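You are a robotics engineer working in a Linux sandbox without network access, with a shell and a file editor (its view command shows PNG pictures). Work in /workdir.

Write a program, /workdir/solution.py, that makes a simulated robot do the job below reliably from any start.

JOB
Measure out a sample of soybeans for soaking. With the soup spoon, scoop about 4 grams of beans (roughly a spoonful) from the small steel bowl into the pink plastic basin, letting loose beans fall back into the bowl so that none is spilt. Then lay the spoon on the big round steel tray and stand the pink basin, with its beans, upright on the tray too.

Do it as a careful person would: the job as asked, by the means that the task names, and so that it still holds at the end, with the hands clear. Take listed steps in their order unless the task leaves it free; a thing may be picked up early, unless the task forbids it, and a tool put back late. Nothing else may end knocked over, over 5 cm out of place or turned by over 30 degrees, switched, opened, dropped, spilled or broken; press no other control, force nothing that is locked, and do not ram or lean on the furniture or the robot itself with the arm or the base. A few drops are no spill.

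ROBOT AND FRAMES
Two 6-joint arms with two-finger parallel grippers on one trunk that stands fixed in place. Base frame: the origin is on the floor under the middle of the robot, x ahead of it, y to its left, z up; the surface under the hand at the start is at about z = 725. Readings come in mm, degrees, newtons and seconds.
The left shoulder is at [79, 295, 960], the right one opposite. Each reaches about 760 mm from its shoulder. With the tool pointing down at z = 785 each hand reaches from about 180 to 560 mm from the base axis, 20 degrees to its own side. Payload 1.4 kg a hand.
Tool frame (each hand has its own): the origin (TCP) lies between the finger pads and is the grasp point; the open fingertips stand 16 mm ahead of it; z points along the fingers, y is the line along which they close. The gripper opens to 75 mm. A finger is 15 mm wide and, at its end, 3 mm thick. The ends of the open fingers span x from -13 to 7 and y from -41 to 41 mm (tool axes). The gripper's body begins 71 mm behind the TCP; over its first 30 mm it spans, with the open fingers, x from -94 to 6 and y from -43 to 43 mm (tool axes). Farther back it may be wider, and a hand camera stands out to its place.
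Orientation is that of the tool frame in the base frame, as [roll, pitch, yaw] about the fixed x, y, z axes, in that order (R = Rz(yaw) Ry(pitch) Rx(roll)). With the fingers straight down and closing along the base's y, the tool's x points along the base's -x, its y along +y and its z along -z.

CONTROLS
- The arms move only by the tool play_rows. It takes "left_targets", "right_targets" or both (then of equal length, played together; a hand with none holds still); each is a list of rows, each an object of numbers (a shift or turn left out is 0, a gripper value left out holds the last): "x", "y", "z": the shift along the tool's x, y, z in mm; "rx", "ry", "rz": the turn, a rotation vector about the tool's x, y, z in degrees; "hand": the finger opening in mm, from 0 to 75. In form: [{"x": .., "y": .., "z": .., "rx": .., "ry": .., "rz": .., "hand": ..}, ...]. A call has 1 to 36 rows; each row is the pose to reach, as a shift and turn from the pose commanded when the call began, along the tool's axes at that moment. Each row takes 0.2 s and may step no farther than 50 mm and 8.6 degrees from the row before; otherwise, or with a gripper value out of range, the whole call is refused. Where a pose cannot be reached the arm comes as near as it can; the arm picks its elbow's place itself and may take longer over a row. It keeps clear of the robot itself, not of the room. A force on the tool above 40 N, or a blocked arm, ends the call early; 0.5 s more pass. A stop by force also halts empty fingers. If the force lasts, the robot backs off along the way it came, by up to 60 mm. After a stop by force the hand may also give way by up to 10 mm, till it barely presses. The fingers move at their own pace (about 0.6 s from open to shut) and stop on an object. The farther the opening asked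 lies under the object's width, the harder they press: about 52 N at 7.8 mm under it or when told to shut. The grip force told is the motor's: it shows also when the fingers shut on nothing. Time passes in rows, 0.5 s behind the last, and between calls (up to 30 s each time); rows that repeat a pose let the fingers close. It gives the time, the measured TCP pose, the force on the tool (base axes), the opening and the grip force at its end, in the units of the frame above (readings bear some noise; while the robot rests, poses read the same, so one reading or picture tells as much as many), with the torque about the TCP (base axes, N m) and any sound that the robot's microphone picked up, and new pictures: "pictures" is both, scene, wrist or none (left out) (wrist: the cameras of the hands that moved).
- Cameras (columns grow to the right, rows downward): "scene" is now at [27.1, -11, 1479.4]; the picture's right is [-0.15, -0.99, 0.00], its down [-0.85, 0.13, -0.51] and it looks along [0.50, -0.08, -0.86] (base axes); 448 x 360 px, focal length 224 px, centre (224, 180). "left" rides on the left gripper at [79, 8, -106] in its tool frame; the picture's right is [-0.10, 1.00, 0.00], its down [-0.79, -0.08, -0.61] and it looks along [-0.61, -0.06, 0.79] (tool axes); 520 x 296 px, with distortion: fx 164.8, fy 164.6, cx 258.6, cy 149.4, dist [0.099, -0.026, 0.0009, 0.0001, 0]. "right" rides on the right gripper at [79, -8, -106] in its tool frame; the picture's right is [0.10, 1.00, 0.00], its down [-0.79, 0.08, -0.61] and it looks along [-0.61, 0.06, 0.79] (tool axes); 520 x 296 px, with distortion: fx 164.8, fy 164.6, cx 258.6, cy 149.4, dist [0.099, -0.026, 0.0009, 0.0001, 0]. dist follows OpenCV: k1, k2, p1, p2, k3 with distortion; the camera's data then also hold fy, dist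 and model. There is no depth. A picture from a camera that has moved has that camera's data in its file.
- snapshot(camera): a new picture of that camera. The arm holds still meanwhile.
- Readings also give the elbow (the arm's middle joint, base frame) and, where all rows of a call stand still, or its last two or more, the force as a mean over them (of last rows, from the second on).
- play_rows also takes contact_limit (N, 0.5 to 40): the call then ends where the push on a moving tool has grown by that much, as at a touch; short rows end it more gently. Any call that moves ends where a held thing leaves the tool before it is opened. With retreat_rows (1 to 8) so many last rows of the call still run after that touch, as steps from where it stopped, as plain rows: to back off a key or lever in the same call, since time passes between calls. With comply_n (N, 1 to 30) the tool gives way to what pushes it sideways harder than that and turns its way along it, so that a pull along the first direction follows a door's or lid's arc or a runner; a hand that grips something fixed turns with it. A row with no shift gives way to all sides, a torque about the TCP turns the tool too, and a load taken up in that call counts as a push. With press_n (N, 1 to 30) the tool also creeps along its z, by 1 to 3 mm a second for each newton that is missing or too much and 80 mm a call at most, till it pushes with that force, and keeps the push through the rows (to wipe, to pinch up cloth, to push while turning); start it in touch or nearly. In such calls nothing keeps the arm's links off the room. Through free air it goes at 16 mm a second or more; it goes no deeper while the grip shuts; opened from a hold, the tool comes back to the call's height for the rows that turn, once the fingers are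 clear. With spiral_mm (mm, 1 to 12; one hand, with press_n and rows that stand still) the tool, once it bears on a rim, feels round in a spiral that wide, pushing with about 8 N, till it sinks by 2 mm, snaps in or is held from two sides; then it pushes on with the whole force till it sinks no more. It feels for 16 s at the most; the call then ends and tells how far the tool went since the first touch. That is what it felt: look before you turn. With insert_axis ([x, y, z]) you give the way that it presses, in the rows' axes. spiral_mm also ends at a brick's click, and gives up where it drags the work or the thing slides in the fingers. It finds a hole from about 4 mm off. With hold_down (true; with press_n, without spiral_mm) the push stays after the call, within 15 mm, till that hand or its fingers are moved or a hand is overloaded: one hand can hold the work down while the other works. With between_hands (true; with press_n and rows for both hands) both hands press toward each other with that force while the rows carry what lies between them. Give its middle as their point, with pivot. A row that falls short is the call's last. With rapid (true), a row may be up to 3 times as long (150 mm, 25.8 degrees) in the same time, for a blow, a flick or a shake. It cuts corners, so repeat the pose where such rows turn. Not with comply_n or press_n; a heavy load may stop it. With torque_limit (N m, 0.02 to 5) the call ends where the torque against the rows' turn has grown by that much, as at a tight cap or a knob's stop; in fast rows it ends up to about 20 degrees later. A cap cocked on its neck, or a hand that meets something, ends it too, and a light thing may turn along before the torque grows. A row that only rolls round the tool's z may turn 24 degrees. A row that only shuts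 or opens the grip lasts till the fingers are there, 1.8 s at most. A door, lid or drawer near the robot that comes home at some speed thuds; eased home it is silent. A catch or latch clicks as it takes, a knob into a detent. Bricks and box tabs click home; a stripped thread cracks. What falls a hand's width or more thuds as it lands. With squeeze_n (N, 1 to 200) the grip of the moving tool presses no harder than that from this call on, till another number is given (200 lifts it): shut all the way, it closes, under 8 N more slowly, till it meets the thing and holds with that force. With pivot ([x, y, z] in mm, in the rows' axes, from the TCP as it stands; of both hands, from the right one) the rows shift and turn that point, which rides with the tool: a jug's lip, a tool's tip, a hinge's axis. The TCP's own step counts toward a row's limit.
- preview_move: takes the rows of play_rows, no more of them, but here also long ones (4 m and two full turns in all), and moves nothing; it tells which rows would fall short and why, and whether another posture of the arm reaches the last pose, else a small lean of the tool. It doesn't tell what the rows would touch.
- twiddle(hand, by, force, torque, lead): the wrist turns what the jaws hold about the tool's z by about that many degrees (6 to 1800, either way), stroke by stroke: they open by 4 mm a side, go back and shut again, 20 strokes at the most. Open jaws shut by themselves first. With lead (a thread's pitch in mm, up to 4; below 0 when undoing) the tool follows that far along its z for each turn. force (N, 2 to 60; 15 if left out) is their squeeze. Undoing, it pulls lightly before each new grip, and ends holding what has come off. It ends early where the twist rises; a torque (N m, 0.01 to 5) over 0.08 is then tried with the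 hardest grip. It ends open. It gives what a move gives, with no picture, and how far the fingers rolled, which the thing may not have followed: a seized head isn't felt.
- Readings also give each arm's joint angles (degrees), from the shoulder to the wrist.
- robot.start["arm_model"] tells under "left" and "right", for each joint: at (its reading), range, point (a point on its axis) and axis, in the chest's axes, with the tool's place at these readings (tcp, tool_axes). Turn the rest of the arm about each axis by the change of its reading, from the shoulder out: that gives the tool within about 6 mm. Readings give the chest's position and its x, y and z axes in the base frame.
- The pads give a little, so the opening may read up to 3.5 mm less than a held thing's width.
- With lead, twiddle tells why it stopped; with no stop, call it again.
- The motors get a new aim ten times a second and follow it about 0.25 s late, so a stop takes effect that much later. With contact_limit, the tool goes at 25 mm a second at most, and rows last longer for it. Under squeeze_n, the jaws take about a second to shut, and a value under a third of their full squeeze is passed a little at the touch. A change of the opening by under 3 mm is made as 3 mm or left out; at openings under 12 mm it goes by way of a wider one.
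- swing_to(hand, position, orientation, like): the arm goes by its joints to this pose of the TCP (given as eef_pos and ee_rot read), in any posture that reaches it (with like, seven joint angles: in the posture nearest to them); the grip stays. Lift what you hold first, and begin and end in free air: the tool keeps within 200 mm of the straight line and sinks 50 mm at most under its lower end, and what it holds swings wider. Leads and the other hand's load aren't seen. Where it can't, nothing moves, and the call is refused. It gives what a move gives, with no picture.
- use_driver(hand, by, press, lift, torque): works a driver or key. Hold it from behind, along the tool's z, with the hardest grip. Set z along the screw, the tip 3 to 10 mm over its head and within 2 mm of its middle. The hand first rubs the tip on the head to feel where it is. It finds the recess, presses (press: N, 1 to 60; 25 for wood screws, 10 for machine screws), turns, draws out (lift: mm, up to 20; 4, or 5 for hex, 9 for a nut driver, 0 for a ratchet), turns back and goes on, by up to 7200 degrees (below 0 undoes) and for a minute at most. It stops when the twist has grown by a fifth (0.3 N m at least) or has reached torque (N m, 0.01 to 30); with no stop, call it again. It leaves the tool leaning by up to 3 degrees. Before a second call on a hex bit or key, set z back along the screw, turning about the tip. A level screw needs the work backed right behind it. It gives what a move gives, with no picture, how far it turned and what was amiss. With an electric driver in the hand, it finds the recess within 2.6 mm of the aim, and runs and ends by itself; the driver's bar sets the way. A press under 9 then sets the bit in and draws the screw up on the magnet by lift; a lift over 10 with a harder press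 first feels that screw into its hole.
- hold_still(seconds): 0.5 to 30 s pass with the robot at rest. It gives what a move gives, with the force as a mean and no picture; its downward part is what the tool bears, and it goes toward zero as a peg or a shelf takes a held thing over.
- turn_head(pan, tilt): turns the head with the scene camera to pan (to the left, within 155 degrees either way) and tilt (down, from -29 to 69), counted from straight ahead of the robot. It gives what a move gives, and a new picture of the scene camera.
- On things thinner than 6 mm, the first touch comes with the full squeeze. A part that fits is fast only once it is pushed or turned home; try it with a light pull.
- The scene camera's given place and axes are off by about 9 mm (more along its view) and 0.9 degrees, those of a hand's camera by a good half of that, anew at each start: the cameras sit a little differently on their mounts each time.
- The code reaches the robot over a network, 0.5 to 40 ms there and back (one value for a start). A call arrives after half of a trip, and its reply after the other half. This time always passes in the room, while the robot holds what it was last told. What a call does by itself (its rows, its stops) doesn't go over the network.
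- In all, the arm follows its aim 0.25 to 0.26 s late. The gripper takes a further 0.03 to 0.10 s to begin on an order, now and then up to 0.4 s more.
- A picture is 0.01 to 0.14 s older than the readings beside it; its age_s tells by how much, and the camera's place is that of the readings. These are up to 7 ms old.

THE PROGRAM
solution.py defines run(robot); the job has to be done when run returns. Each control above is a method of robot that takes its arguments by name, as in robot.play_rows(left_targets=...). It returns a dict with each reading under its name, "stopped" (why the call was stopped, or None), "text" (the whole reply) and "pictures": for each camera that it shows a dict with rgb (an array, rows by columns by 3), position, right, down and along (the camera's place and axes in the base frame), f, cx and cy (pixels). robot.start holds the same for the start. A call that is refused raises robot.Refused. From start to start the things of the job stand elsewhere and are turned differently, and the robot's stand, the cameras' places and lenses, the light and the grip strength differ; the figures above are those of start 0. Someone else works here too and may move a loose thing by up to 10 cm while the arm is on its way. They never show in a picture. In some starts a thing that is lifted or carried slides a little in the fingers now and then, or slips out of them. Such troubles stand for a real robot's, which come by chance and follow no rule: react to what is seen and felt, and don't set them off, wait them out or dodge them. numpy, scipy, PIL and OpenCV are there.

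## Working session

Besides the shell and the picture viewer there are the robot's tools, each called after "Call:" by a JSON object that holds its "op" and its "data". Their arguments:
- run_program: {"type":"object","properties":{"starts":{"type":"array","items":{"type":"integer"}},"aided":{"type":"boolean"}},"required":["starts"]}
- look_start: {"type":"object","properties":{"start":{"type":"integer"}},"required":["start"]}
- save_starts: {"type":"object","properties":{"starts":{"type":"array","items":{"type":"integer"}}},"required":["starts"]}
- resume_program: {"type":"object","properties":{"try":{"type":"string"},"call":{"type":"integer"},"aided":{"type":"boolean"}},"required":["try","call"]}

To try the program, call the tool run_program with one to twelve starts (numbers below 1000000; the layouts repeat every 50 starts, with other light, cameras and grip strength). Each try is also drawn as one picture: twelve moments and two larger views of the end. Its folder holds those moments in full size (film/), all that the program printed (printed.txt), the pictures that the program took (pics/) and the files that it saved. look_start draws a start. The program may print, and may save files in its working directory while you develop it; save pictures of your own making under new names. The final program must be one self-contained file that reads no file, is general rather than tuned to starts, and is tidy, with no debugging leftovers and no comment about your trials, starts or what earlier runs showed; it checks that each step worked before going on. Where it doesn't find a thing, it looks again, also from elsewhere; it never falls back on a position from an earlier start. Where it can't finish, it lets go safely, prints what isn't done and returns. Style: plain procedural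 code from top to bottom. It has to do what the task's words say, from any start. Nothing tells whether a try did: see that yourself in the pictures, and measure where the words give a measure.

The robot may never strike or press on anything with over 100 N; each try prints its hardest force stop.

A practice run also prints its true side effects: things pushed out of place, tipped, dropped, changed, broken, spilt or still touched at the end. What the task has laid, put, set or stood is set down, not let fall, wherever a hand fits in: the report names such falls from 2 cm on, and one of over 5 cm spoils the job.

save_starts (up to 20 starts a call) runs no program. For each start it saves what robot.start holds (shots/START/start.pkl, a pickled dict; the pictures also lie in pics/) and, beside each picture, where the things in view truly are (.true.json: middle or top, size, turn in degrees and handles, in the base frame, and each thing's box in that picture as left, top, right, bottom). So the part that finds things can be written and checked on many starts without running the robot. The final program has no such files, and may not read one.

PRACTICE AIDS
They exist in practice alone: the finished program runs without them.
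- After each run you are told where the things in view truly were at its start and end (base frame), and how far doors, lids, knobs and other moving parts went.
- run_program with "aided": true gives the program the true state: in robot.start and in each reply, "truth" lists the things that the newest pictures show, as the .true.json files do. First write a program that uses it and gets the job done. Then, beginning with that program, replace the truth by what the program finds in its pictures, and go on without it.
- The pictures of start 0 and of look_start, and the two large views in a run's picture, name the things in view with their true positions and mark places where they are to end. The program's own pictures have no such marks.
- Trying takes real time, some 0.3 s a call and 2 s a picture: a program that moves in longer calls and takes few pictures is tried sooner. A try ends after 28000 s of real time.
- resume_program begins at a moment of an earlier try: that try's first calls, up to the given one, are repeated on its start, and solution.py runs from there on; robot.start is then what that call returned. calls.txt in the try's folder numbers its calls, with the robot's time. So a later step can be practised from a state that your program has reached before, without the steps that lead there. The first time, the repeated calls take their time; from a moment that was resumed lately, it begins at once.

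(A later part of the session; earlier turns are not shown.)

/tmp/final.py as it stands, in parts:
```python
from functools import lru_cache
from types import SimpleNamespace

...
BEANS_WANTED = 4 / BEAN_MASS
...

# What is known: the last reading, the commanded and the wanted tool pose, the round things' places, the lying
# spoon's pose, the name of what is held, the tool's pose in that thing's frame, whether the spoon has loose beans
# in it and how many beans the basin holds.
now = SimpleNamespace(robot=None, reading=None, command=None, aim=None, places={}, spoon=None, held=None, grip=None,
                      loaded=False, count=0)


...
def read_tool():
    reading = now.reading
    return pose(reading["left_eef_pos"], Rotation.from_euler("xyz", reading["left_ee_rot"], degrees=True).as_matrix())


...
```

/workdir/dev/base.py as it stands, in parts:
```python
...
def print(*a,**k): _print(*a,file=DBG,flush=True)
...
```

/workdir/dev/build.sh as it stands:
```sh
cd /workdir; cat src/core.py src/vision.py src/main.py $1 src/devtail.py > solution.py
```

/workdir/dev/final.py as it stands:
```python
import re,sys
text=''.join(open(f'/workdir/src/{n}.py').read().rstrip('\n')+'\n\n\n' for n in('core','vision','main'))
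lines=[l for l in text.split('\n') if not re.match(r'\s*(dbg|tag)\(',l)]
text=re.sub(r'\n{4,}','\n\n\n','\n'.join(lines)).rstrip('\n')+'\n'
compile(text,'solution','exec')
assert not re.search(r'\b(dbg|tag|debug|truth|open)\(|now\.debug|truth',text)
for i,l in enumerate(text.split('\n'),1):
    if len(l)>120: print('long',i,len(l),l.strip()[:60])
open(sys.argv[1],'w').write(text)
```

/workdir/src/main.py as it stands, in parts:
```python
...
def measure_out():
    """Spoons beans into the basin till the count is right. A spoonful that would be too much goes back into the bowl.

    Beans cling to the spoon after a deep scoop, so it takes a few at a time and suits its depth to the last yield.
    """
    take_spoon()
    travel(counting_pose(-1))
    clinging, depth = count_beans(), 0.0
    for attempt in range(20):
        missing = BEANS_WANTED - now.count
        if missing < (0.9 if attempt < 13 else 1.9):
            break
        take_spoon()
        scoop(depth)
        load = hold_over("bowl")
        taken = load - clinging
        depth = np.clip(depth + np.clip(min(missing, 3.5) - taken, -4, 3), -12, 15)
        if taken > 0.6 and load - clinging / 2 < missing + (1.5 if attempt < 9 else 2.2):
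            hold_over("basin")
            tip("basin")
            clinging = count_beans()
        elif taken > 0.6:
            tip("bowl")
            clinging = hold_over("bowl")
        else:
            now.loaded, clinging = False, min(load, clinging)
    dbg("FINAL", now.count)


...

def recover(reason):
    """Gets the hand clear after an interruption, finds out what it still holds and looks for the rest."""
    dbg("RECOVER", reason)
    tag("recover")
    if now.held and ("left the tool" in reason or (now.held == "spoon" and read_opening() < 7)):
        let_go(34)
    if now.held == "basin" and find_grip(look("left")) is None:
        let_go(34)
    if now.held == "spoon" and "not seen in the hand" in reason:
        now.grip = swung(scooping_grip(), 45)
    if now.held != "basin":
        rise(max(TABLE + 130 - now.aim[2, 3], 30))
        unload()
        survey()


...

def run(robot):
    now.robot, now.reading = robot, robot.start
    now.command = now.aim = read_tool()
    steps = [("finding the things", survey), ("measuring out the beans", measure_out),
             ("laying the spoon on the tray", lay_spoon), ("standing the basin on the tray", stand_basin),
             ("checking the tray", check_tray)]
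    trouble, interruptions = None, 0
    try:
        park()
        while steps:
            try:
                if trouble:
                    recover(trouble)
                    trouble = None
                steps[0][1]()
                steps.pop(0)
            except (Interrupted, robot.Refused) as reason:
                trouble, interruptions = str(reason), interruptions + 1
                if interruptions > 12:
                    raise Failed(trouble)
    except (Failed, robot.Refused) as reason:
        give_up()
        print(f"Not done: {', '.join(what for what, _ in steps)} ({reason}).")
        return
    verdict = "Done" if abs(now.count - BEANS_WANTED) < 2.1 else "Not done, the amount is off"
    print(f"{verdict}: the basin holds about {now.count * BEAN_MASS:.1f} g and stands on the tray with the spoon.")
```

```bash
cd /workdir && python3 - <<'E'
def sub(path, old, new):
    s=open(path).read()
    assert s.count(old)==1, (path, old, s.count(old))
    open(path,'w').write(s.replace(old,new))
c,m='src/core.py','src/main.py'
sub(c,'''from functools import lru_cache
''','''"""Spoons about 4 g of soybeans from the bowl into the basin, then puts the spoon and the basin on the tray.

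The left arm does the work. The head's camera finds the things, the hand's camera places them exactly and counts
the beans, and whatever is taken up or set down is lowered till the arm feels the ground.
"""
from functools import lru_cache
''')
sub(c,'''# What is known: the last reading, the commanded and the wanted tool pose, the round things' places, the lying
# spoon's pose, the name of what is held, the tool's pose in that thing's frame, whether the spoon has loose beans
# in it and how many beans the basin holds.
now = SimpleNamespace(robot=None, reading=None, command=None, aim=None, places={}, spoon=None, held=None, grip=None,
                      loaded=False, count=0)
''','''# What is known about the robot and the things; begin() sets it up.
now = SimpleNamespace()
''')
sub(m,'''def recover(reason):
''','''def begin(robot):
    now.robot, now.reading = robot, robot.start
    now.command = now.aim = read_tool()  # the tool's pose as commanded and as wanted
    now.places = {}  # the middle of each round thing's foot
    now.spoon = None  # the spoon's pose where it lies
    now.held = now.grip = None  # the name of what is held and the tool's pose in that thing's frame
    now.loaded = False  # whether there are loose beans in the spoon
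    now.count = 0  # the number of beans in the basin


def recover(reason):
''')
sub(m,'''def run(robot):
    now.robot, now.reading = robot, robot.start
    now.command = now.aim = read_tool()
''','''def run(robot):
    begin(robot)
''')
sub(m,'''        missing = BEANS_WANTED - now.count
        if missing < (0.9 if attempt < 13 else 1.9):
''','''        missing = BEANS_WANTED - now.count
        under, over = (0.9, 1.5) if attempt < 13 else (1.9, 2.2)
        if missing < under:
''')
sub(m,"missing + (1.5 if attempt < 9 else 2.2):","missing + over:")
E
python3 dev/final.py /tmp/final.py; python3 - <<'E'
import ast,builtins
src=open('/tmp/final.py').read(); t=ast.parse(src)
g={}; exec(src,g)
import symtable
def walk(s):
    for x in s.get_symbols():
        if x.is_global() and x.is_referenced() and x.get_name() not in g and not hasattr(builtins,x.get_name()): print('undefined',s.get_name(),x.get_name())
        if s.get_type()=='function' and x.is_local() and not x.is_referenced() and not x.is_parameter() and x.get_name()!='_' and not any(x.get_name() in [y.get_name() for y in c.get_symbols()] for c in s.get_children()): print('unused local',s.get_name(),x.get_name())
    for c in s.get_children(): walk(c)
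walk(symtable.symtable(src,'s','exec'))
names=[n.id for n in ast.walk(t) if isinstance(n,ast.Name) and isinstance(n.ctx,ast.Load)]
print('unused globals',[k for k in g if not k.startswith('__') and k not in names and k!='run'])
E
sh dev/build.sh; python3 -W ignore dev/dry3.py 17 18 30 32 jit | cut -c1-60,150-220; cp /tmp/final.py solution.py; sed -n '/^def measure_out/,/^# ---.*the tray/p;/^def recount/,$p' solution.py
```

```text
unused local between vector
unused local hand_points z
unused local hand_points thick
unused local hand_points x
unused local hand_points angle
unused local rim_outline radius
unused local find_round depth
unused local genexpr shift
unused local genexpr spare
unused globals []
17 159s cpu4 (18, 'carry') relay 0 st  67 0 -0.5 ([20, 75, 0
18 173s cpu4 (12, 'scoop') relay 0 st  79 0 -0.5 ([20, 70, 0
30 179s cpu3 (17, 'scoop') relay 1 st  73 -20 -0.5 ([20, 60,] []
32 176s cpu6 (9, 'grasp') relay 1 st  73 -5 -0.5 ([20, 65, 0]
def measure_out():
    """Spoons beans into the basin till the count is right. A spoonful that would be too much goes back into the bowl.

    Beans cling to the spoon after a deep scoop, so it takes a few at a time and suits its depth to the last yield.
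    """
    take_spoon()
    travel(counting_pose(-1))
    clinging, depth = count_beans(), 0.0
    for attempt in range(20):
        missing = BEANS_WANTED - now.count
        under, over = (0.9, 1.5) if attempt < 13 else (1.9, 2.2)
        if missing < under:
            break
        take_spoon()
        scoop(depth)
        load = hold_over("bowl")
        taken = load - clinging
        depth = np.clip(depth + np.clip(min(missing, 3.5) - taken, -4, 3), -12, 15)
        if taken > 0.6 and load - clinging / 2 < missing + over:
            hold_over("basin")
            tip("basin")
            clinging = count_beans()
        elif taken > 0.6:
            tip("bowl")
            clinging = hold_over("bowl")
        else:
            now.loaded, clinging = False, min(load, clinging)


# ---------------------------------------------------------------- the tray
def recount():
    """Counts the beans in the basin once more with the empty hand, where its camera gets a clear view."""
    tool = viewing_pose(now.places["basin"])
    if tool is not None:
        travel(tool, opening=60)
        view, found = inspect(["basin"])
        count = beans_in_basin(view) if found else None
        if count is not None:
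            now.count = count


def check_tray():
    """Sees that the spoon and the filled basin are on the tray, puts back what is not and takes the hand away."""
    for _ in range(3):
        if not now.held:
            locate_spoon()
        lay_spoon()
        stand_basin()
        recount()
        survey()
        if basin_on_tray():
            return
    raise Failed("the basin does not stay on the tray")


# ---------------------------------------------------------------- the job

def begin(robot):
    now.robot, now.reading = robot, robot.start
    now.command = now.aim = read_tool()  # the tool's pose as commanded and as wanted
    now.places = {}  # the middle of each round thing's foot
    now.spoon = None  # the spoon's pose where it lies
    now.held = now.grip = None  # the name of what is held and the tool's pose in that thing's frame
    now.loaded = False  # whether there are loose beans in the spoon
    now.count = 0  # the number of beans in the basin


def recover(reason):
    """Gets the hand clear after an interruption, finds out what it still holds and looks for the rest."""
    if now.held and ("left the tool" in reason or (now.held == "spoon" and read_opening() < 7)):
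        let_go(34)
    if now.held == "basin" and find_grip(look("left")) is None:
        let_go(34)
    if now.held == "spoon" and "not seen in the hand" in reason:
        now.grip = swung(scooping_grip(), 45)
    if now.held != "basin":
        rise(max(TABLE + 130 - now.aim[2, 3], 30))
        unload()
        survey()


def give_up():
    """Sets down what the hand holds and takes the hand away."""
    for attempt in range(3):
        try:
            if now.held and attempt == 2:
                touch_down(raised(now.aim, TABLE + 45 - now.aim[2, 3]))
                let_go(34)
            elif now.held == "spoon":
                unload()
                put_spoon(turning_spot())
            elif now.held == "basin":
                put_basin(under_basin()[0][:3, 3])
            rise(60)
            return
        except (Interrupted, now.robot.Refused) as reason:
            print(f"While letting go: {reason}.")
    let_go(34)


def run(robot):
    begin(robot)
    steps = [("finding the things", survey), ("measuring out the beans", measure_out),
             ("laying the spoon on the tray", lay_spoon), ("standing the basin on the tray", stand_basin),
             ("checking the tray", check_tray)]
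    trouble, interruptions = None, 0
    try:
        park()
        while steps:
            try:
                if trouble:
                    recover(trouble)
                    trouble = None
                steps[0][1]()
                steps.pop(0)
            except (Interrupted, robot.Refused) as reason:
                trouble, interruptions = str(reason), interruptions + 1
                if interruptions > 12:
                    raise Failed(trouble)
    except (Failed, robot.Refused) as reason:
        give_up()
        print(f"Not done: {', '.join(what for what, _ in steps)} ({reason}).")
        return
    verdict = "Done" if abs(now.count - BEANS_WANTED) < 2.1 else "Not done, the amount is off"
    print(f"{verdict}: the basin holds about {now.count * BEAN_MASS:.1f} g and stands on the tray with the spoon.")
```

Call:
{"op": "run_program", "data": {"starts": [1017,1018,1019,1020,1021,1022,1023,1024,1026,1027,1031,1034]}}

```text
start 1017: the program ran to its end; ended at 338 s after 159 calls; force stops 0; side effects: none; picture: runs/033_start1017/film.png
truly, at the start (base frame, mm): soup spoon middle [331.0, 105.0, 731.0], turned -32.0 degrees; steel bowl middle [470.0, 50.0, 755.0], turned 90.0 degrees; plastic basin middle [554.0, 290.0, 751.0], turned 30.0 degrees; round tray middle [410.0, -178.0, 735.0], turned 90.0 degrees
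truly, at the end (base frame, mm): soup spoon middle [432.0, -144.0, 735.0], turned 101.0 degrees; steel bowl middle [470.0, 50.0, 755.0], turned 90.0 degrees; plastic basin middle [374.0, -230.0, 755.0], turned -22.0 degrees; round tray middle [409.0, -177.0, 735.0], turned 90.0 degrees; tea cup middle [452.0, -619.0, 781.0], turned 90.0 degrees; tea cup middle [458.0, -695.0, 781.0], turned 90.0 degrees; tea tray middle [565.0, -550.0, 742.0], turned 87.0 degrees; tea cup middle [523.0, -698.0, 781.0], turned 90.0 degrees
Done: the basin holds about 4.5 g and stands on the tray with the spoon.

start 1018: the program ran to its end; ended at 344 s after 163 calls; force stops 0; side effects: none; picture: runs/033_start1018/film.png
truly, at the start (base frame, mm): soup spoon middle [433.0, 305.0, 731.0], turned -5.0 degrees; steel bowl middle [520.0, 100.0, 755.0], turned 90.0 degrees; plastic basin middle [612.0, 327.0, 751.0], turned 174.0 degrees; round tray middle [460.0, -128.0, 735.0], turned 90.0 degrees
truly, at the end (base frame, mm): soup spoon middle [496.0, -114.0, 735.0], turned 103.0 degrees; steel bowl middle [520.0, 100.0, 755.0], turned 90.0 degrees; plastic basin middle [431.0, -193.0, 755.0], turned 123.0 degrees; round tray middle [460.0, -128.0, 735.0], turned 90.0 degrees; tea cup middle [501.0, -569.0, 781.0], turned 90.0 degrees; tea cup middle [508.0, -645.0, 781.0], turned 90.0 degrees
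Done: the basin holds about 3.8 g and stands on the tray with the spoon.

start 1019: the program ran to its end; ended at 164 s after 91 calls; force stops 0; side effects: none; picture: runs/033_start1019/film.png
truly, at the start (base frame, mm): soup spoon middle [390.0, 191.0, 731.0], turned 151.0 degrees; steel bowl middle [569.0, 84.0, 755.0], turned -108.0 degrees; plastic basin middle [618.0, 283.0, 751.0], turned 125.0 degrees; round tray middle [460.0, -178.0, 735.0], turned 90.0 degrees
truly, at the end (base frame, mm): soup spoon middle [493.0, -158.0, 735.0], turned 104.0 degrees; steel bowl middle [569.0, 84.0, 755.0], turned -108.0 degrees; plastic basin middle [419.0, -240.0, 755.0], turned 74.0 degrees; round tray middle [460.0, -178.0, 735.0], turned 90.0 degrees; tea cup middle [501.0, -619.0, 781.0], turned 90.0 degrees; tea cup middle [508.0, -695.0, 781.0], turned 90.0 degrees
Done: the basin holds about 3.9 g and stands on the tray with the spoon.

start 1020: the program ran to its end; ended at 280 s after 147 calls; force stops 0; side effects: none; picture: runs/033_start1020/film.png
truly, at the start (base frame, mm): soup spoon middle [247.0, 290.0, 731.0], turned 63.0 degrees; steel bowl middle [420.0, 50.0, 755.0], turned 90.0 degrees; plastic basin middle [492.0, 300.0, 751.0], turned -10.0 degrees; round tray middle [360.0, -178.0, 735.0], turned 90.0 degrees
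truly, at the end (base frame, mm): soup spoon middle [401.0, -157.0, 735.0], turned 95.0 degrees; steel bowl middle [420.0, 50.0, 755.0], turned 90.0 degrees; plastic basin middle [330.0, -246.0, 755.0], turned -73.0 degrees; round tray middle [360.0, -178.0, 735.0], turned 90.0 degrees; tea cup middle [401.0, -619.0, 781.0], turned 90.0 degrees; tea cup middle [408.0, -695.0, 781.0], turned 90.0 degrees; tea tray middle [515.0, -550.0, 742.0], turned 87.0 degrees; tea cup middle [472.0, -698.0, 781.0], turned 90.0 degrees; teapot lid middle [568.0, -666.0, 888.0], turned -120.0 degrees; teapot middle [569.0, -663.0, 818.0], turned -120.0 degrees
Done: the basin holds about 4.0 g and stands on the tray with the spoon.

start 1021: the program ran to its end; ended at 493 s after 226 calls; force stops 0; side effects: none; picture: runs/033_start1021/film.png
truly, at the start (base frame, mm): soup spoon middle [266.0, 260.0, 731.0], turned 30.0 degrees; steel bowl middle [470.0, 100.0, 755.0], turned 90.0 degrees; plastic basin middle [526.0, 356.0, 751.0], turned -105.0 degrees; round tray middle [410.0, -128.0, 735.0], turned 90.0 degrees
truly, at the end (base frame, mm): soup spoon middle [449.0, -103.0, 735.0], turned 105.0 degrees; steel bowl middle [470.0, 100.0, 755.0], turned 90.0 degrees; plastic basin middle [405.0, -202.0, 755.0], turned -166.0 degrees; round tray middle [410.0, -128.0, 735.0], turned 90.0 degrees; tea cup middle [451.0, -569.0, 781.0], turned 90.0 degrees; tea cup middle [458.0, -645.0, 781.0], turned 90.0 degrees; tea cup middle [522.0, -648.0, 781.0], turned 90.0 degrees; tea tray middle [565.0, -500.0, 742.0], turned 87.0 degrees; teapot lid middle [618.0, -616.0, 888.0], turned -120.0 degrees
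Done: the basin holds about 4.4 g and stands on the tray with the spoon.

start 1022: the program ran to its end; ended at 283 s after 140 calls; force stops 0; side effects: none; picture: runs/033_start1022/film.png
truly, at the start (base frame, mm): soup spoon middle [332.0, 349.0, 731.0], turned 32.0 degrees; steel bowl middle [480.0, 156.0, 755.0], turned 104.0 degrees; plastic basin middle [684.0, 234.0, 751.0], turned 171.0 degrees; round tray middle [460.0, -178.0, 735.0], turned 90.0 degrees
truly, at the end (base frame, mm): soup spoon middle [516.0, -144.0, 735.0], turned 105.0 degrees; steel bowl middle [480.0, 156.0, 755.0], turned 104.0 degrees; plastic basin middle [407.0, -231.0, 755.0], turned 127.0 degrees; round tray middle [460.0, -177.0, 735.0], turned 90.0 degrees; tea cup middle [502.0, -619.0, 781.0], turned 90.0 degrees; tea cup middle [508.0, -695.0, 781.0], turned 90.0 degrees
Done: the basin holds about 4.2 g and stands on the tray with the spoon.

start 1023: the program ran to its end; ended at 307 s after 156 calls; force stops 0; side effects: none; picture: runs/033_start1023/film.png
truly, at the start (base frame, mm): soup spoon middle [272.0, 337.0, 731.0], turned -131.0 degrees; steel bowl middle [420.0, 100.0, 755.0], turned 90.0 degrees; plastic basin middle [511.0, 294.0, 751.0], turned 161.0 degrees; round tray middle [360.0, -128.0, 735.0], turned 90.0 degrees
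truly, at the end (base frame, mm): soup spoon middle [401.0, -112.0, 735.0], turned 99.0 degrees; steel bowl middle [420.0, 100.0, 755.0], turned 90.0 degrees; plastic basin middle [358.0, -215.0, 755.0], turned 104.0 degrees; round tray middle [360.0, -129.0, 735.0], turned 90.0 degrees; tea cup middle [401.0, -569.0, 781.0], turned 90.0 degrees; tea cup middle [408.0, -645.0, 781.0], turned 90.0 degrees; tea cup middle [472.0, -648.0, 781.0], turned 90.0 degrees; tea tray middle [515.0, -500.0, 742.0], turned 87.0 degrees; teapot lid middle [568.0, -616.0, 888.0], turned -120.0 degrees; teapot middle [569.0, -613.0, 818.0], turned -120.0 degrees
Done: the basin holds about 4.4 g and stands on the tray with the spoon.

start 1024: the program ran to its end; ended at 246 s after 123 calls; force stops 0; side effects: none; picture: runs/033_start1024/film.png
truly, at the start (base frame, mm): soup spoon middle [438.0, 263.0, 731.0], turned 35.0 degrees; steel bowl middle [520.0, 50.0, 755.0], turned 90.0 degrees; plastic basin middle [637.0, 231.0, 751.0], turned 124.0 degrees; round tray middle [460.0, -178.0, 735.0], turned 90.0 degrees
truly, at the end (base frame, mm): soup spoon middle [481.0, -149.0, 735.0], turned 103.0 degrees; steel bowl middle [520.0, 50.0, 755.0], turned 90.0 degrees; plastic basin middle [423.0, -246.0, 755.0], turned 73.0 degrees; round tray middle [460.0, -177.0, 735.0], turned 90.0 degrees; tea cup middle [502.0, -619.0, 781.0], turned 90.0 degrees; tea cup middle [508.0, -695.0, 781.0], turned 90.0 degrees
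Done: the basin holds about 3.6 g and stands on the tray with the spoon.

start 1026: the program ran to its end; ended at 282 s after 140 calls; force stops 0; side effects: none; picture: runs/033_start1026/film.png
truly, at the start (base frame, mm): soup spoon middle [362.0, 348.0, 731.0], turned -39.0 degrees; steel bowl middle [408.0, 130.0, 755.0], turned -17.0 degrees; plastic basin middle [583.0, 210.0, 751.0], turned -1.0 degrees; round tray middle [460.0, -178.0, 735.0], turned 90.0 degrees
truly, at the end (base frame, mm): soup spoon middle [495.0, -118.0, 735.0], turned 105.0 degrees; steel bowl middle [408.0, 130.0, 755.0], turned -17.0 degrees; plastic basin middle [424.0, -218.0, 755.0], turned -39.0 degrees; round tray middle [459.0, -178.0, 735.0], turned 90.0 degrees; tea cup middle [501.0, -619.0, 781.0], turned 90.0 degrees; tea cup middle [508.0, -695.0, 781.0], turned 90.0 degrees
Done: the basin holds about 4.5 g and stands on the tray with the spoon.

start 1027: the program ran to its end; ended at 381 s after 189 calls; force stops 0; side effects: none; picture: runs/033_start1027/film.png
truly, at the start (base frame, mm): soup spoon middle [296.0, 353.0, 731.0], turned -153.0 degrees; steel bowl middle [420.0, 100.0, 755.0], turned 90.0 degrees; plastic basin middle [548.0, 281.0, 751.0], turned 25.0 degrees; round tray middle [360.0, -128.0, 735.0], turned 90.0 degrees
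truly, at the end (base frame, mm): soup spoon middle [400.0, -90.0, 735.0], turned 102.0 degrees; steel bowl middle [420.0, 100.0, 755.0], turned 90.0 degrees; plastic basin middle [353.0, -188.0, 755.0], turned -22.0 degrees; round tray middle [360.0, -128.0, 735.0], turned 90.0 degrees; tea cup middle [401.0, -569.0, 781.0], turned 90.0 degrees; tea cup middle [408.0, -645.0, 781.0], turned 90.0 degrees; tea cup middle [472.0, -648.0, 781.0], turned 90.0 degrees; tea tray middle [515.0, -500.0, 742.0], turned 87.0 degrees; teapot lid middle [568.0, -616.0, 888.0], turned -120.0 degrees; teapot middle [569.0, -613.0, 818.0], turned -120.0 degrees; garlic clove middle [385.0, -770.0, 732.0], turned 111.0 degrees
Done: the basin holds about 4.3 g and stands on the tray with the spoon.

start 1031: the program ran to its end; ended at 128 s after 87 calls; force stops 0; side effects: none; picture: runs/033_start1031/film.png
truly, at the start (base frame, mm): soup spoon middle [269.0, 145.0, 731.0], turned 98.0 degrees; steel bowl middle [470.0, 50.0, 755.0], turned 90.0 degrees; plastic basin middle [592.0, 250.0, 751.0], turned -163.0 degrees; round tray middle [410.0, -178.0, 735.0], turned 90.0 degrees
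truly, at the end (base frame, mm): soup spoon middle [500.0, 207.0, 731.0], turned 149.0 degrees; steel bowl middle [470.0, 50.0, 755.0], turned 90.0 degrees; plastic basin middle [596.0, 250.0, 751.0], turned -162.0 degrees; round tray middle [410.0, -178.0, 735.0], turned 90.0 degrees; tea cup middle [452.0, -619.0, 781.0], turned 90.0 degrees; tea cup middle [458.0, -695.0, 781.0], turned 90.0 degrees; tea tray middle [565.0, -550.0, 742.0], turned 87.0 degrees; tea cup middle [523.0, -698.0, 781.0], turned 90.0 degrees
Not done: measuring out the beans, laying the spoon on the tray, standing the basin on the tray, checking the tray (cannot find the spoon).

start 1034: the program ran to its end; ended at 268 s after 144 calls; force stops 0; side effects: none; picture: runs/033_start1034/film.png
truly, at the start (base frame, mm): soup spoon middle [272.0, 165.0, 731.0], turned -175.0 degrees; steel bowl middle [420.0, 100.0, 755.0], turned 90.0 degrees; plastic basin middle [484.0, 262.0, 751.0], turned -3.0 degrees; round tray middle [360.0, -128.0, 735.0], turned 90.0 degrees
truly, at the end (base frame, mm): soup spoon middle [393.0, -104.0, 735.0], turned 101.0 degrees; steel bowl middle [420.0, 100.0, 755.0], turned 90.0 degrees; plastic basin middle [333.0, -204.0, 755.0], turned -56.0 degrees; round tray middle [360.0, -129.0, 735.0], turned 90.0 degrees; tea cup middle [402.0, -569.0, 781.0], turned 90.0 degrees; tea cup middle [408.0, -645.0, 781.0], turned 90.0 degrees; tea cup middle [473.0, -648.0, 781.0], turned 90.0 degrees; tea tray middle [515.0, -500.0, 742.0], turned 87.0 degrees; teapot lid middle [568.0, -616.0, 888.0], turned -120.0 degrees; teapot middle [570.0, -613.0, 818.0], turned -120.0 degrees
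Done: the basin holds about 4.8 g and stands on the tray with the spoon.
```

View /workdir/runs/033_start1031/film.png

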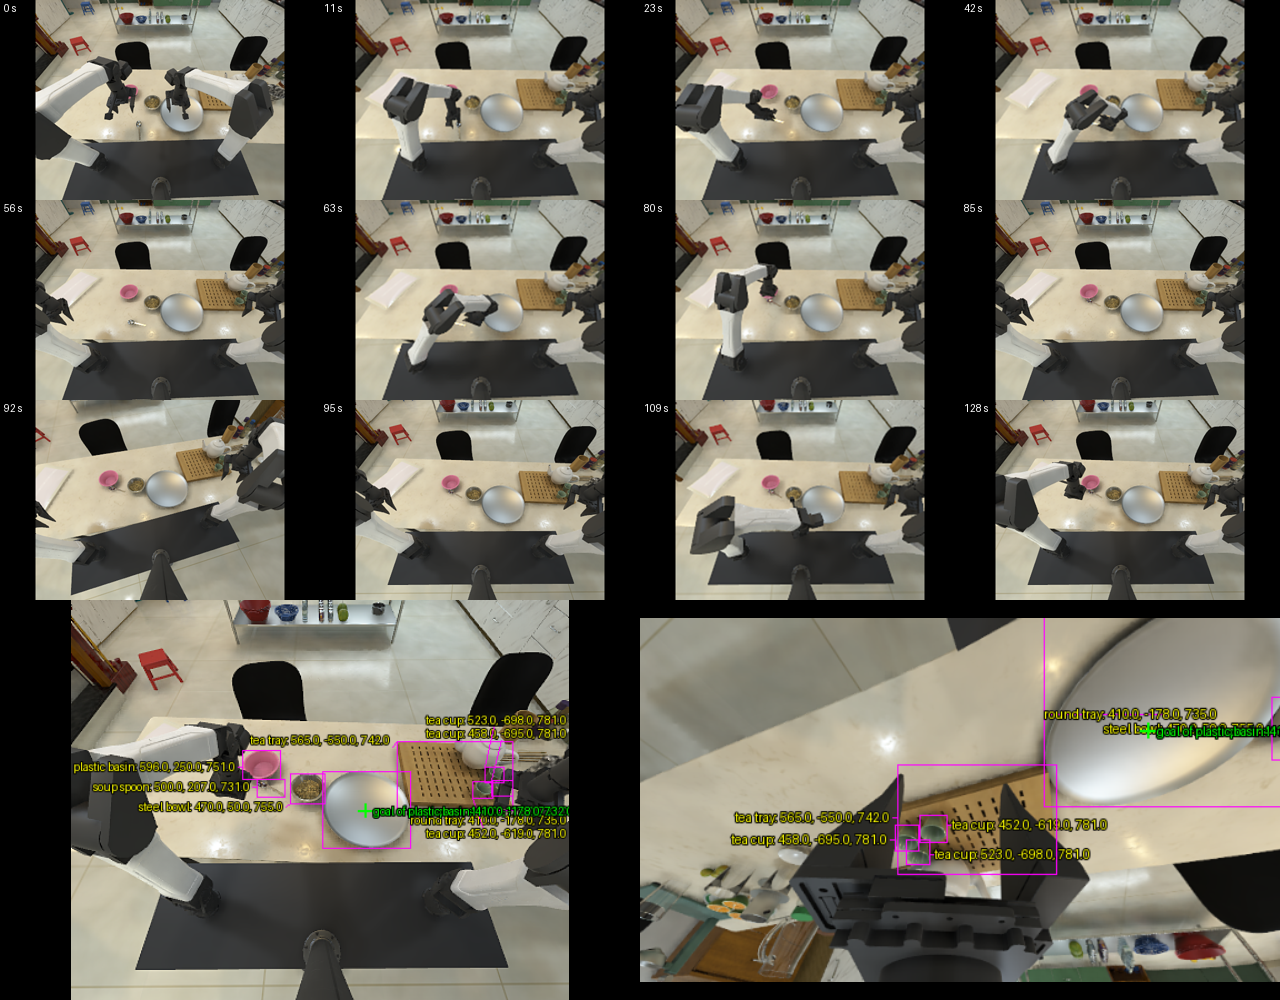

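```bash
cd /workdir; cut -c1-170 runs/033_start1031/calls.txt | tail -60; ls runs/033_start1031/pics | tr '\n' ' '; cat runs/033_start1031/pics/$(ls runs/033_start1031/pics | grep left.json | head -1)
```

```text
28 39.5 s play_rows
29 40.6 s play_rows
30 40.6 s snapshot
31 42.4 s play_rows
32 43.7 s play_rows
33 44.7 s play_rows
34 45.6 s play_rows
35 46.9 s play_rows
36 48.9 s play_rows
37 50.2 s play_rows
38 51.2 s play_rows
39 55.9 s play_rows
40 55.9 s snapshot
41 57.1 s play_rows
42 57.1 s snapshot
43 62.7 s play_rows
44 62.7 s snapshot
45 65.0 s play_rows
46 66.1 s play_rows
47 66.1 s snapshot
48 67.9 s play_rows
49 69.2 s play_rows
50 70.2 s play_rows
51 71.2 s play_rows
52 72.5 s play_rows
53 74.1 s play_rows
54 74.1 s snapshot
55 76.3 s play_rows
56 77.1 s play_rows
57 77.1 s snapshot
58 78.8 s play_rows
59 79.7 s play_rows
60 84.2 s play_rows
61 84.3 s snapshot
62 85.4 s play_rows
63 85.4 s snapshot
64 87.3 s play_rows
65 88.5 s turn_head
66 88.5 s snapshot
67 90.4 s play_rows
68 91.8 s turn_head
69 91.8 s snapshot
70 93.6 s play_rows
71 94.8 s turn_head
72 94.8 s snapshot
73 102.2 s play_rows
74 102.2 s snapshot
75 105.2 s play_rows
76 105.2 s snapshot
77 109.1 s play_rows
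78 109.1 s snapshot
79 113.4 s play_rows
80 113.4 s snapshot
81 117.1 s play_rows
82 117.1 s snapshot
83 121.2 s play_rows
84 121.3 s snapshot
85 124.9 s play_rows
86 124.9 s snapshot
87 127.9 s play_rows
000_left.json 000_left.png 000_right.json 000_right.png 000_scene.json 000_scene.png 004_scene.json 004_scene.png 006_scene.json 006_scene.png 008_left.json 008_left.png 012_left.json 012_left.png 020_left.json 020_left.png 032_left.json 032_left.png 035_left.json 035_left.png 048_scene.json 048_scene.png 050_scene.json 050_scene.png 053_left.json 053_left.png 056_left.json 056_left.png 065_left.json 065_left.png 068_left.json 068_left.png 073_scene.json 073_scene.png 075_scene.json 075_scene.png 077_scene.json 077_scene.png 078_scene.json 078_scene.png 080_scene.json 080_scene.png 081_scene.json 081_scene.png 083_scene.json 083_scene.png 084_scene.json 084_scene.png 087_left.json 087_left.png 089_left.json 089_left.png 092_left.json 092_left.png 094_left.json 094_left.png 097_left.json 097_left.png 099_left.json 099_left.png 102_left.json 102_left.png {"position": [202.9, 184.7, 1106.2], "right": [0.0971, 0.9953, -0.0067], "down": [0.7874, -0.0727, 0.6121], "along": [0.6088, -0.0647, -0.7907], "f": 164.8, "cx": 258.6, "cy": 149.4, "fy": 164.6, "dist": [0.099, -0.026, 0.0009, 0.0001, 0], "model": "radial", "age_s": 0.048}
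```

```bash
cd /workdir; ls; ls runs | tail -30; wc -l src/*.py solution.py; cat dev/fin.py
```

```text
dev
pics
runs
shots
solution.py
src
src_v1
src_v2
src_v3
start0
030_start146
030_start147
031_start200
031_start202
031_start203
031_start204
031_start205
031_start207
031_start208
031_start210
031_start211
031_start212
031_start213
031_start216
032_start203
032_start204
032_start210
032_start213
033_start1017
033_start1018
033_start1019
033_start1020
033_start1021
033_start1022
033_start1023
033_start1024
033_start1026
033_start1027
033_start1031
033_start1034
   340 src/core.py
    23 src/devtail.py
   645 src/main.py
   286 src/vision.py
  1236 solution.py
  2530 total
# per run: the last counting view and the view after the basin was stood down, both from above
exec(open('/workdir/dev/vt.py').read())
import re
ims=[]
for run in sys.argv[1:]:
    L=pickle.load(open(run+'/log.pkl','rb')); last=0; want=None
    for l in open(run+'/dbg.txt').read().split('\n'):
        m=re.match(r'\[(\d+)\]',l)
        if m: last=int(m.group(1))
        if l.startswith('COUNT') and 'None' not in l: want=(last,l[6:10])
    pair={}
    for i,tag,v,T in logged(run):
        if i==want[0] or tag=='stood':
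            c=L[i+1][1]['basin']; cells,lab,seen=top_view(v,v.free,c,65,c[2]+6,0.5)
            im=(cv2.cvtColor(lab,cv2.COLOR_Lab2BGR)*255).astype(np.uint8)[:260,:260].copy()
            cv2.putText(im,f"{run.split('start')[1]}/{i} {want[1] if i==want[0] else tag}",(2,12),0,.45,(255,255,0),1); pair[i==want[0]]=im
    ims+=[pair[True],pair.get(False,pair[True]*0)]
sheet(ims,6)
```

```bash
cd /workdir; cat src/core.py
```

```text
"""Spoons about 4 g of soybeans from the bowl into the basin, then puts the spoon and the basin on the tray.

The left arm does the work. The head's camera finds the things, the hand's camera places them exactly and counts
the beans, and whatever is taken up or set down is lowered till the arm feels the ground.
"""
from functools import lru_cache
from types import SimpleNamespace

import cv2
import numpy as np
from scipy import ndimage
from scipy.spatial.transform import Rotation

# Lengths are in mm and angles in degrees. A pose is a 4 x 4 matrix.
TABLE = 725.0
TRAY_FLOOR = TABLE + 4

# The round things: the rim's height and the radii of its clear edges, the outer one first.
HEIGHT = {"bowl": 60.0, "basin": 51.0, "tray": 19.0}
RADII = {"bowl": (68.0, 60.0), "basin": (77.0,), "tray": (171.0,)}
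BASIN_FLOOR, BASIN_SLOPE = 49.0, 22.0

# The spoon's frame lies under its middle, x toward the dish and z up.
TIP = np.array([67.5, 0.0, 13.0])

# A bean's mass in grams and the area that it covers.
BEAN_MASS, BEAN_AREA = 0.54, 56.0
BEANS_WANTED = 4 / BEAN_MASS

# The left arm: its shoulder, its joints' ranges less a margin and their lag by friction, and in the tool's frame
# its wrist and its camera.
SHOULDER = np.array([60.0, 300.0, 960.0])
LOWEST = np.array([-145, -85, 28, -86, 10, -116.0])
HIGHEST = np.array([170, 115, 172, 86, 170, 116.0])
LAG = np.array([0.2, 0.65, 0.5, 0.3, 0.25, 0.25])
WRIST = np.array([-44.0, 0.0, -166.5])
CAMERA = np.array([79.0, 8.0, -106.0])

# What is known about the robot and the things; begin() sets it up.
now = SimpleNamespace()


class Failed(Exception):
    """The job cannot go on."""


class Interrupted(Exception):
    """A step has to begin again: the arm met something, lost what it held or does not see what it expected."""


# ---------------------------------------------------------------- geometry

def rx(angle):
    c, s = np.cos(np.radians(angle)), np.sin(np.radians(angle))
    return np.array([[1, 0, 0], [0, c, -s], [0, s, c]])


def ry(angle):
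    c, s = np.cos(np.radians(angle)), np.sin(np.radians(angle))
    return np.array([[c, 0, s], [0, 1, 0], [-s, 0, c]])


def rz(angle):
    c, s = np.cos(np.radians(angle)), np.sin(np.radians(angle))
    return np.array([[c, -s, 0], [s, c, 0], [0, 0, 1]])


def pose(position, rotation):
    result = np.eye(4)
    result[:3, :3], result[:3, 3] = rotation, position
    return result


def upright(position, heading, z=TABLE):
    return pose([position[0], position[1], z], rz(heading))


def raised(place, height):
    return pose(place[:3, 3] + [0, 0, height], place[:3, :3])


def along_fingers(tool, distance):
    return tool @ pose([0, 0, distance], np.eye(3))


def apply(place, points):
    return np.asarray(points) @ place[:3, :3].T + place[:3, 3]


def toward(heading):
    return rz(heading)[:, 0]


def bearing(vector):
    return np.degrees(np.arctan2(vector[1], vector[0]))


def outward(point):
    """The heading from the left shoulder to a point."""
    return bearing(point - SHOULDER)


def flat_distance(a, b):
    return np.hypot(a[..., 0] - b[..., 0], a[..., 1] - b[..., 1])


def turn_between(a, b):
    return np.degrees(np.arccos(np.clip((np.sum(a[:3, :3] * b[:3, :3]) - 1) / 2, -1, 1)))


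def downward(heading, tilt=0.0, lean=0.0):
    """Fingers down with the camera's side toward heading, tilted that way and leant sideways."""
    return rz(heading) @ rx(lean) @ ry(-tilt) @ np.diag([1.0, -1.0, -1.0])


def between(a, b, step, turn):
    """Poses along the straight way from a to b, without a."""
    vector = Rotation.from_matrix(a[:3, :3].T @ b[:3, :3]).as_rotvec()
    count = int(np.ceil(max(np.linalg.norm(b[:3, 3] - a[:3, 3]) / step, turn_between(a, b) / turn, 1)))
    return [pose(a[:3, 3] + (b[:3, 3] - a[:3, 3]) * part,
                 a[:3, :3] @ Rotation.from_rotvec(vector * part).as_matrix())
            for part in np.arange(1, count + 1) / count]


def ring(radius, z, count=24, stretch=1.0, phase=0.0):
    """Points of a level circle, or of an ellipse stretched along x."""
    angles = np.arange(count) * 2 * np.pi / count + phase
    return np.c_[stretch * radius * np.cos(angles), radius * np.sin(angles), np.full(count, z)]


def dish_ring(grow=0.0, count=24, phase=0.0):
    """The rim of the spoon's dish, in the spoon's frame."""
    return ring(19.8 + grow, 13, count, (26 + grow) / (19.8 + grow), phase) + [41.5, 0, 0]


def hinge_of(grip):
    """The point of the held thing that lies between the fingers."""
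    return np.array([grip[0, 3], 0, 12]) if now.held == "spoon" else grip[:3, 3]


def swung(grip, pitch, roll=0):
    """The grip after the held thing has swung between the fingers; with a positive pitch the spoon's dish sinks."""
    hinge, turn = hinge_of(grip), ry(-pitch) @ rx(roll)
    return pose(hinge - turn @ hinge, turn) @ grip


def skin(name):
    """Points on the outside of a thing, in its own frame."""
    if name == "spoon":
        return np.concatenate([dish_ring(0, 8), [(41.5, 0, 0), (0, 0, 10), (-35, 0, 10), (-67.5, 0, 10)]])
    return np.concatenate([ring(RADII[name][0], HEIGHT[name]), ring(RADII[name][0] - 25, 0)])


# ---------------------------------------------------------------- the left arm

def tool_at(joints):
    swing, shoulder, elbow, wrist, side, roll = joints
    point = ([20, 0, 0] + 264 * ry(shoulder)[:, 2] + 252.2 * ry(shoulder + elbow - 13.77)[:, 2]
             + 74 * ry(shoulder + elbow + wrist)[:, 2])
    rotation = rz(-swing) @ ry(shoulder + elbow + wrist) @ rx(90 - side) @ rz(-roll)
    return pose(SHOULDER + rz(-swing) @ point - rotation @ WRIST, rotation)


def joints_for(tool):
    """The joint angles that put the tool there, or None."""
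    centre = apply(tool, WRIST) - SHOULDER
    swing = -bearing(centre)
    axes, centre = rz(swing) @ tool[:3, :3], rz(swing) @ centre
    pitch = np.degrees(np.arctan2(axes[0, 2], axes[2, 2])) % 360
    out, _, up = centre - [20, 0, 0] - 74 * ry(pitch)[:, 2]
    cosine = (out ** 2 + up ** 2 - 264 ** 2 - 252.2 ** 2) / (2 * 264 * 252.2)
    if abs(cosine) > 1:
        return None
    shoulder = bearing([up, out]) - bearing([264 + 252.2 * cosine, 252.2 * np.sqrt(1 - cosine ** 2)])
    elbow = np.degrees(np.arccos(cosine)) + 13.77
    joints = np.array([swing, shoulder, elbow, pitch - shoulder - elbow,
                       np.degrees(np.arccos(np.clip(-axes[1, 2], -1, 1))), bearing(ry(pitch)[:, 0] @ axes)])
    return joints if (joints > LOWEST).all() and (joints < HIGHEST).all() else None


def reachable(tools):
    """Whether the arm can take these poses with its wrist clear of the table."""
    return all(apply(tool, WRIST)[2] > TABLE + 110 and joints_for(tool) is not None for tool in tools)


@lru_cache(maxsize=None)
def hand_points(opening):
    """Points on the skin of the fingers, the gripper, the wrist and the camera, in the tool's frame."""
    points = []
    for z, back, thick in ((16, -10, 3), (0, -26, 8), (-18, -48, 15), (-35, -72, 24), (-52, -96, 32), (-85, -96, 32)):
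        for x in np.linspace(back, 6, 2 + int(-back / 25)):
            points += [(x, side * (opening / 2 + out), z) for side in (-1, 1) for out in (0, thick)]
    for angle in range(0, 360, 45):
        points += [[-44, 0, z] + 45 * toward(angle) for z in (-120, -170, -215)]
        points += [[90, 8, -120] + 22 * turn @ toward(angle) for turn in (np.eye(3), rx(90))]
    return np.array(points + [(20, 8, -120), (50, 8, -120)], float)


def clearance(points, ignore=()):
    """How near the points come to the round things, the table and the robot's base plate."""
    points = np.reshape(points, (-1, 3))
    gaps = [np.maximum(points[:, 0] - 166, points[:, 2] - 850)]
    if "table" not in ignore:
        gaps.append(points[:, 2] - TABLE)
    for name, centre in now.places.items():
        if name not in ignore and name != now.held:
            out = flat_distance(points, centre) - RADII[name][0]
            out = np.abs(out + 10) - 10 if name == "tray" else out
            up = points[:, 2] - TABLE - HEIGHT[name]
            gaps.append(np.where((out > 0) & (up > 0), np.hypot(out, up), np.maximum(out, up)))
    return np.min(gaps)


def room(tools, opening, ignore=()):
    """The hand's least clearance at these poses; very negative where one is out of reach."""
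    if not reachable(tools):
        return -1000.0
    return clearance([apply(tool, hand_points(opening)) for tool in tools], ignore)


# ---------------------------------------------------------------- moving

def read_tool():
    reading = now.reading
    return pose(reading["left_eef_pos"], Rotation.from_euler("xyz", reading["left_ee_rot"], degrees=True).as_matrix())


def read_joints():
    return np.delete(now.reading["left_joint angles"], 2)


def read_opening():
    return round(now.reading["left_grip_width"])


def play(commands, opening=None):
    """Sends poses as rows. After an early end the arm's command is taken to be where it stands."""
    for first in range(0, len(commands), 36):
        rows = []
        for command in commands[first:first + 36]:
            change = np.linalg.inv(now.command) @ command
            numbers = [*change[:3, 3], *Rotation.from_matrix(change[:3, :3]).as_rotvec(degrees=True)]
            rows.append(dict(zip(("x", "y", "z", "rx", "ry", "rz"), map(float, numbers))))
            if opening is not None:
                rows[-1]["hand"] = float(opening)
        now.reading = now.robot.play_rows(left_targets=rows)
        now.command = command
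        if now.reading["stopped"]:
            now.command = now.aim = read_tool()
            raise Interrupted(now.reading["stopped"])


def follow(way, opening=None):
    """Runs through a list of joint angles, leading each joint by its lag."""
    commands, last, lead = [], read_joints(), np.zeros(6)
    for joints in way:
        lead = np.where(np.abs(joints - last) > 0.05, np.sign(joints - last) * LAG, lead)
        commands += between(commands[-1] if commands else now.command, tool_at(joints + lead), 48, 8.4)
        last = joints
    now.aim = tool_at(way[-1])
    play(commands, opening)
    dbg("   want", now.aim[:3, 3], "off", read_tool()[:3, 3] - now.aim[:3, 3])


def joint_way(stops, step=38.0, turn=7.0):
    """Evenly spaced joint angles through a list of postures, without the first."""
    way = []
    for start, goal in zip(stops, stops[1:]):
        tools = [tool_at(joints) for joints in np.linspace(start, goal, 9)]
        count = 8 * max(max(np.linalg.norm(a[:3, 3] - b[:3, 3]) / step, turn_between(a, b) / turn)
                        for a, b in zip(tools, tools[1:]))
        way += list(np.linspace(start, goal, int(count) + 2)[1:])
    return way


def glide(tools, step=20.0, turn=4.0):
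    """Moves the tool in straight lines through the given poses."""
    way = [joints_for(tool) for a, b in zip([now.aim] + tools, tools) for tool in between(a, b, step, turn)]
    if way[-1] is None:
        raise Interrupted("a pose is out of reach")
    follow([joints for joints in way if joints is not None])


def rise(height):
    """Moves the tool straight up, as far as the arm reaches."""
    tools = [raised(now.aim, up) for up in np.linspace(0, height, 6)[1:]]
    tools = [tool for tool in tools if reachable([tool])]
    if tools:
        glide(tools[-1:])


def travel(goal, opening=None):
    """Moves the tool to a pose through free air, in an arc as high as the things on the way ask for."""
    start, end = read_joints(), joints_for(goal)
    if end is None:
        raise Interrupted("a pose is out of reach")
    points = hand_points(max(read_opening(), opening or 0))
    if now.held:
        points = np.concatenate([points, apply(np.linalg.inv(now.grip), skin(now.held))])
    ends = [apply(tool_at(joints), points) for joints in (start, end)]
    spare = [clearance(skin_at_end) - 4 for skin_at_end in ends]
    options = []
    for lift in (0, 5, 10, 16, 24, 34):
        up = np.array([0, -lift, 0, 0, 0, 0])
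        way = joint_way([start, start + up, end + up, end] if lift else [start, end])
        worst = 0
        for joints in way:
            here = apply(tool_at(joints), points)
            away = [np.linalg.norm(here - skin_at_end, axis=1).mean() for skin_at_end in ends]
            worst = min(worst, clearance(here) - min(35, *(gap + 0.2 * far for gap, far in zip(spare, away))))
        options.append((worst, way))
        if worst == 0:
            break
    follow(max(options, key=lambda option: option[0])[1], opening)


def touch_down(tool):
    """Lowers the tool to a pose, and on till it or what it holds bears lightly on the ground."""
    glide([raised(tool, 20)], step=10)
    trailing = np.clip(read_tool()[2, 3] - now.aim[2, 3], 0, 4)
    for depth in range(-6, 44, 7):
        glide([raised(tool, -depth)], step=4)
        held_up = read_tool()[2, 3] - now.aim[2, 3] - trailing
        if held_up > 11:
            rise(held_up - 6)
        if held_up > 4:
            return
    raise Interrupted("the hand finds no ground")


def set_fingers(opening):
    play([now.command] * 3, opening)
    return now.reading["left_grip_width"]


def let_go(opening):
    now.held, now.loaded = None, False
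    set_fingers(opening)
```

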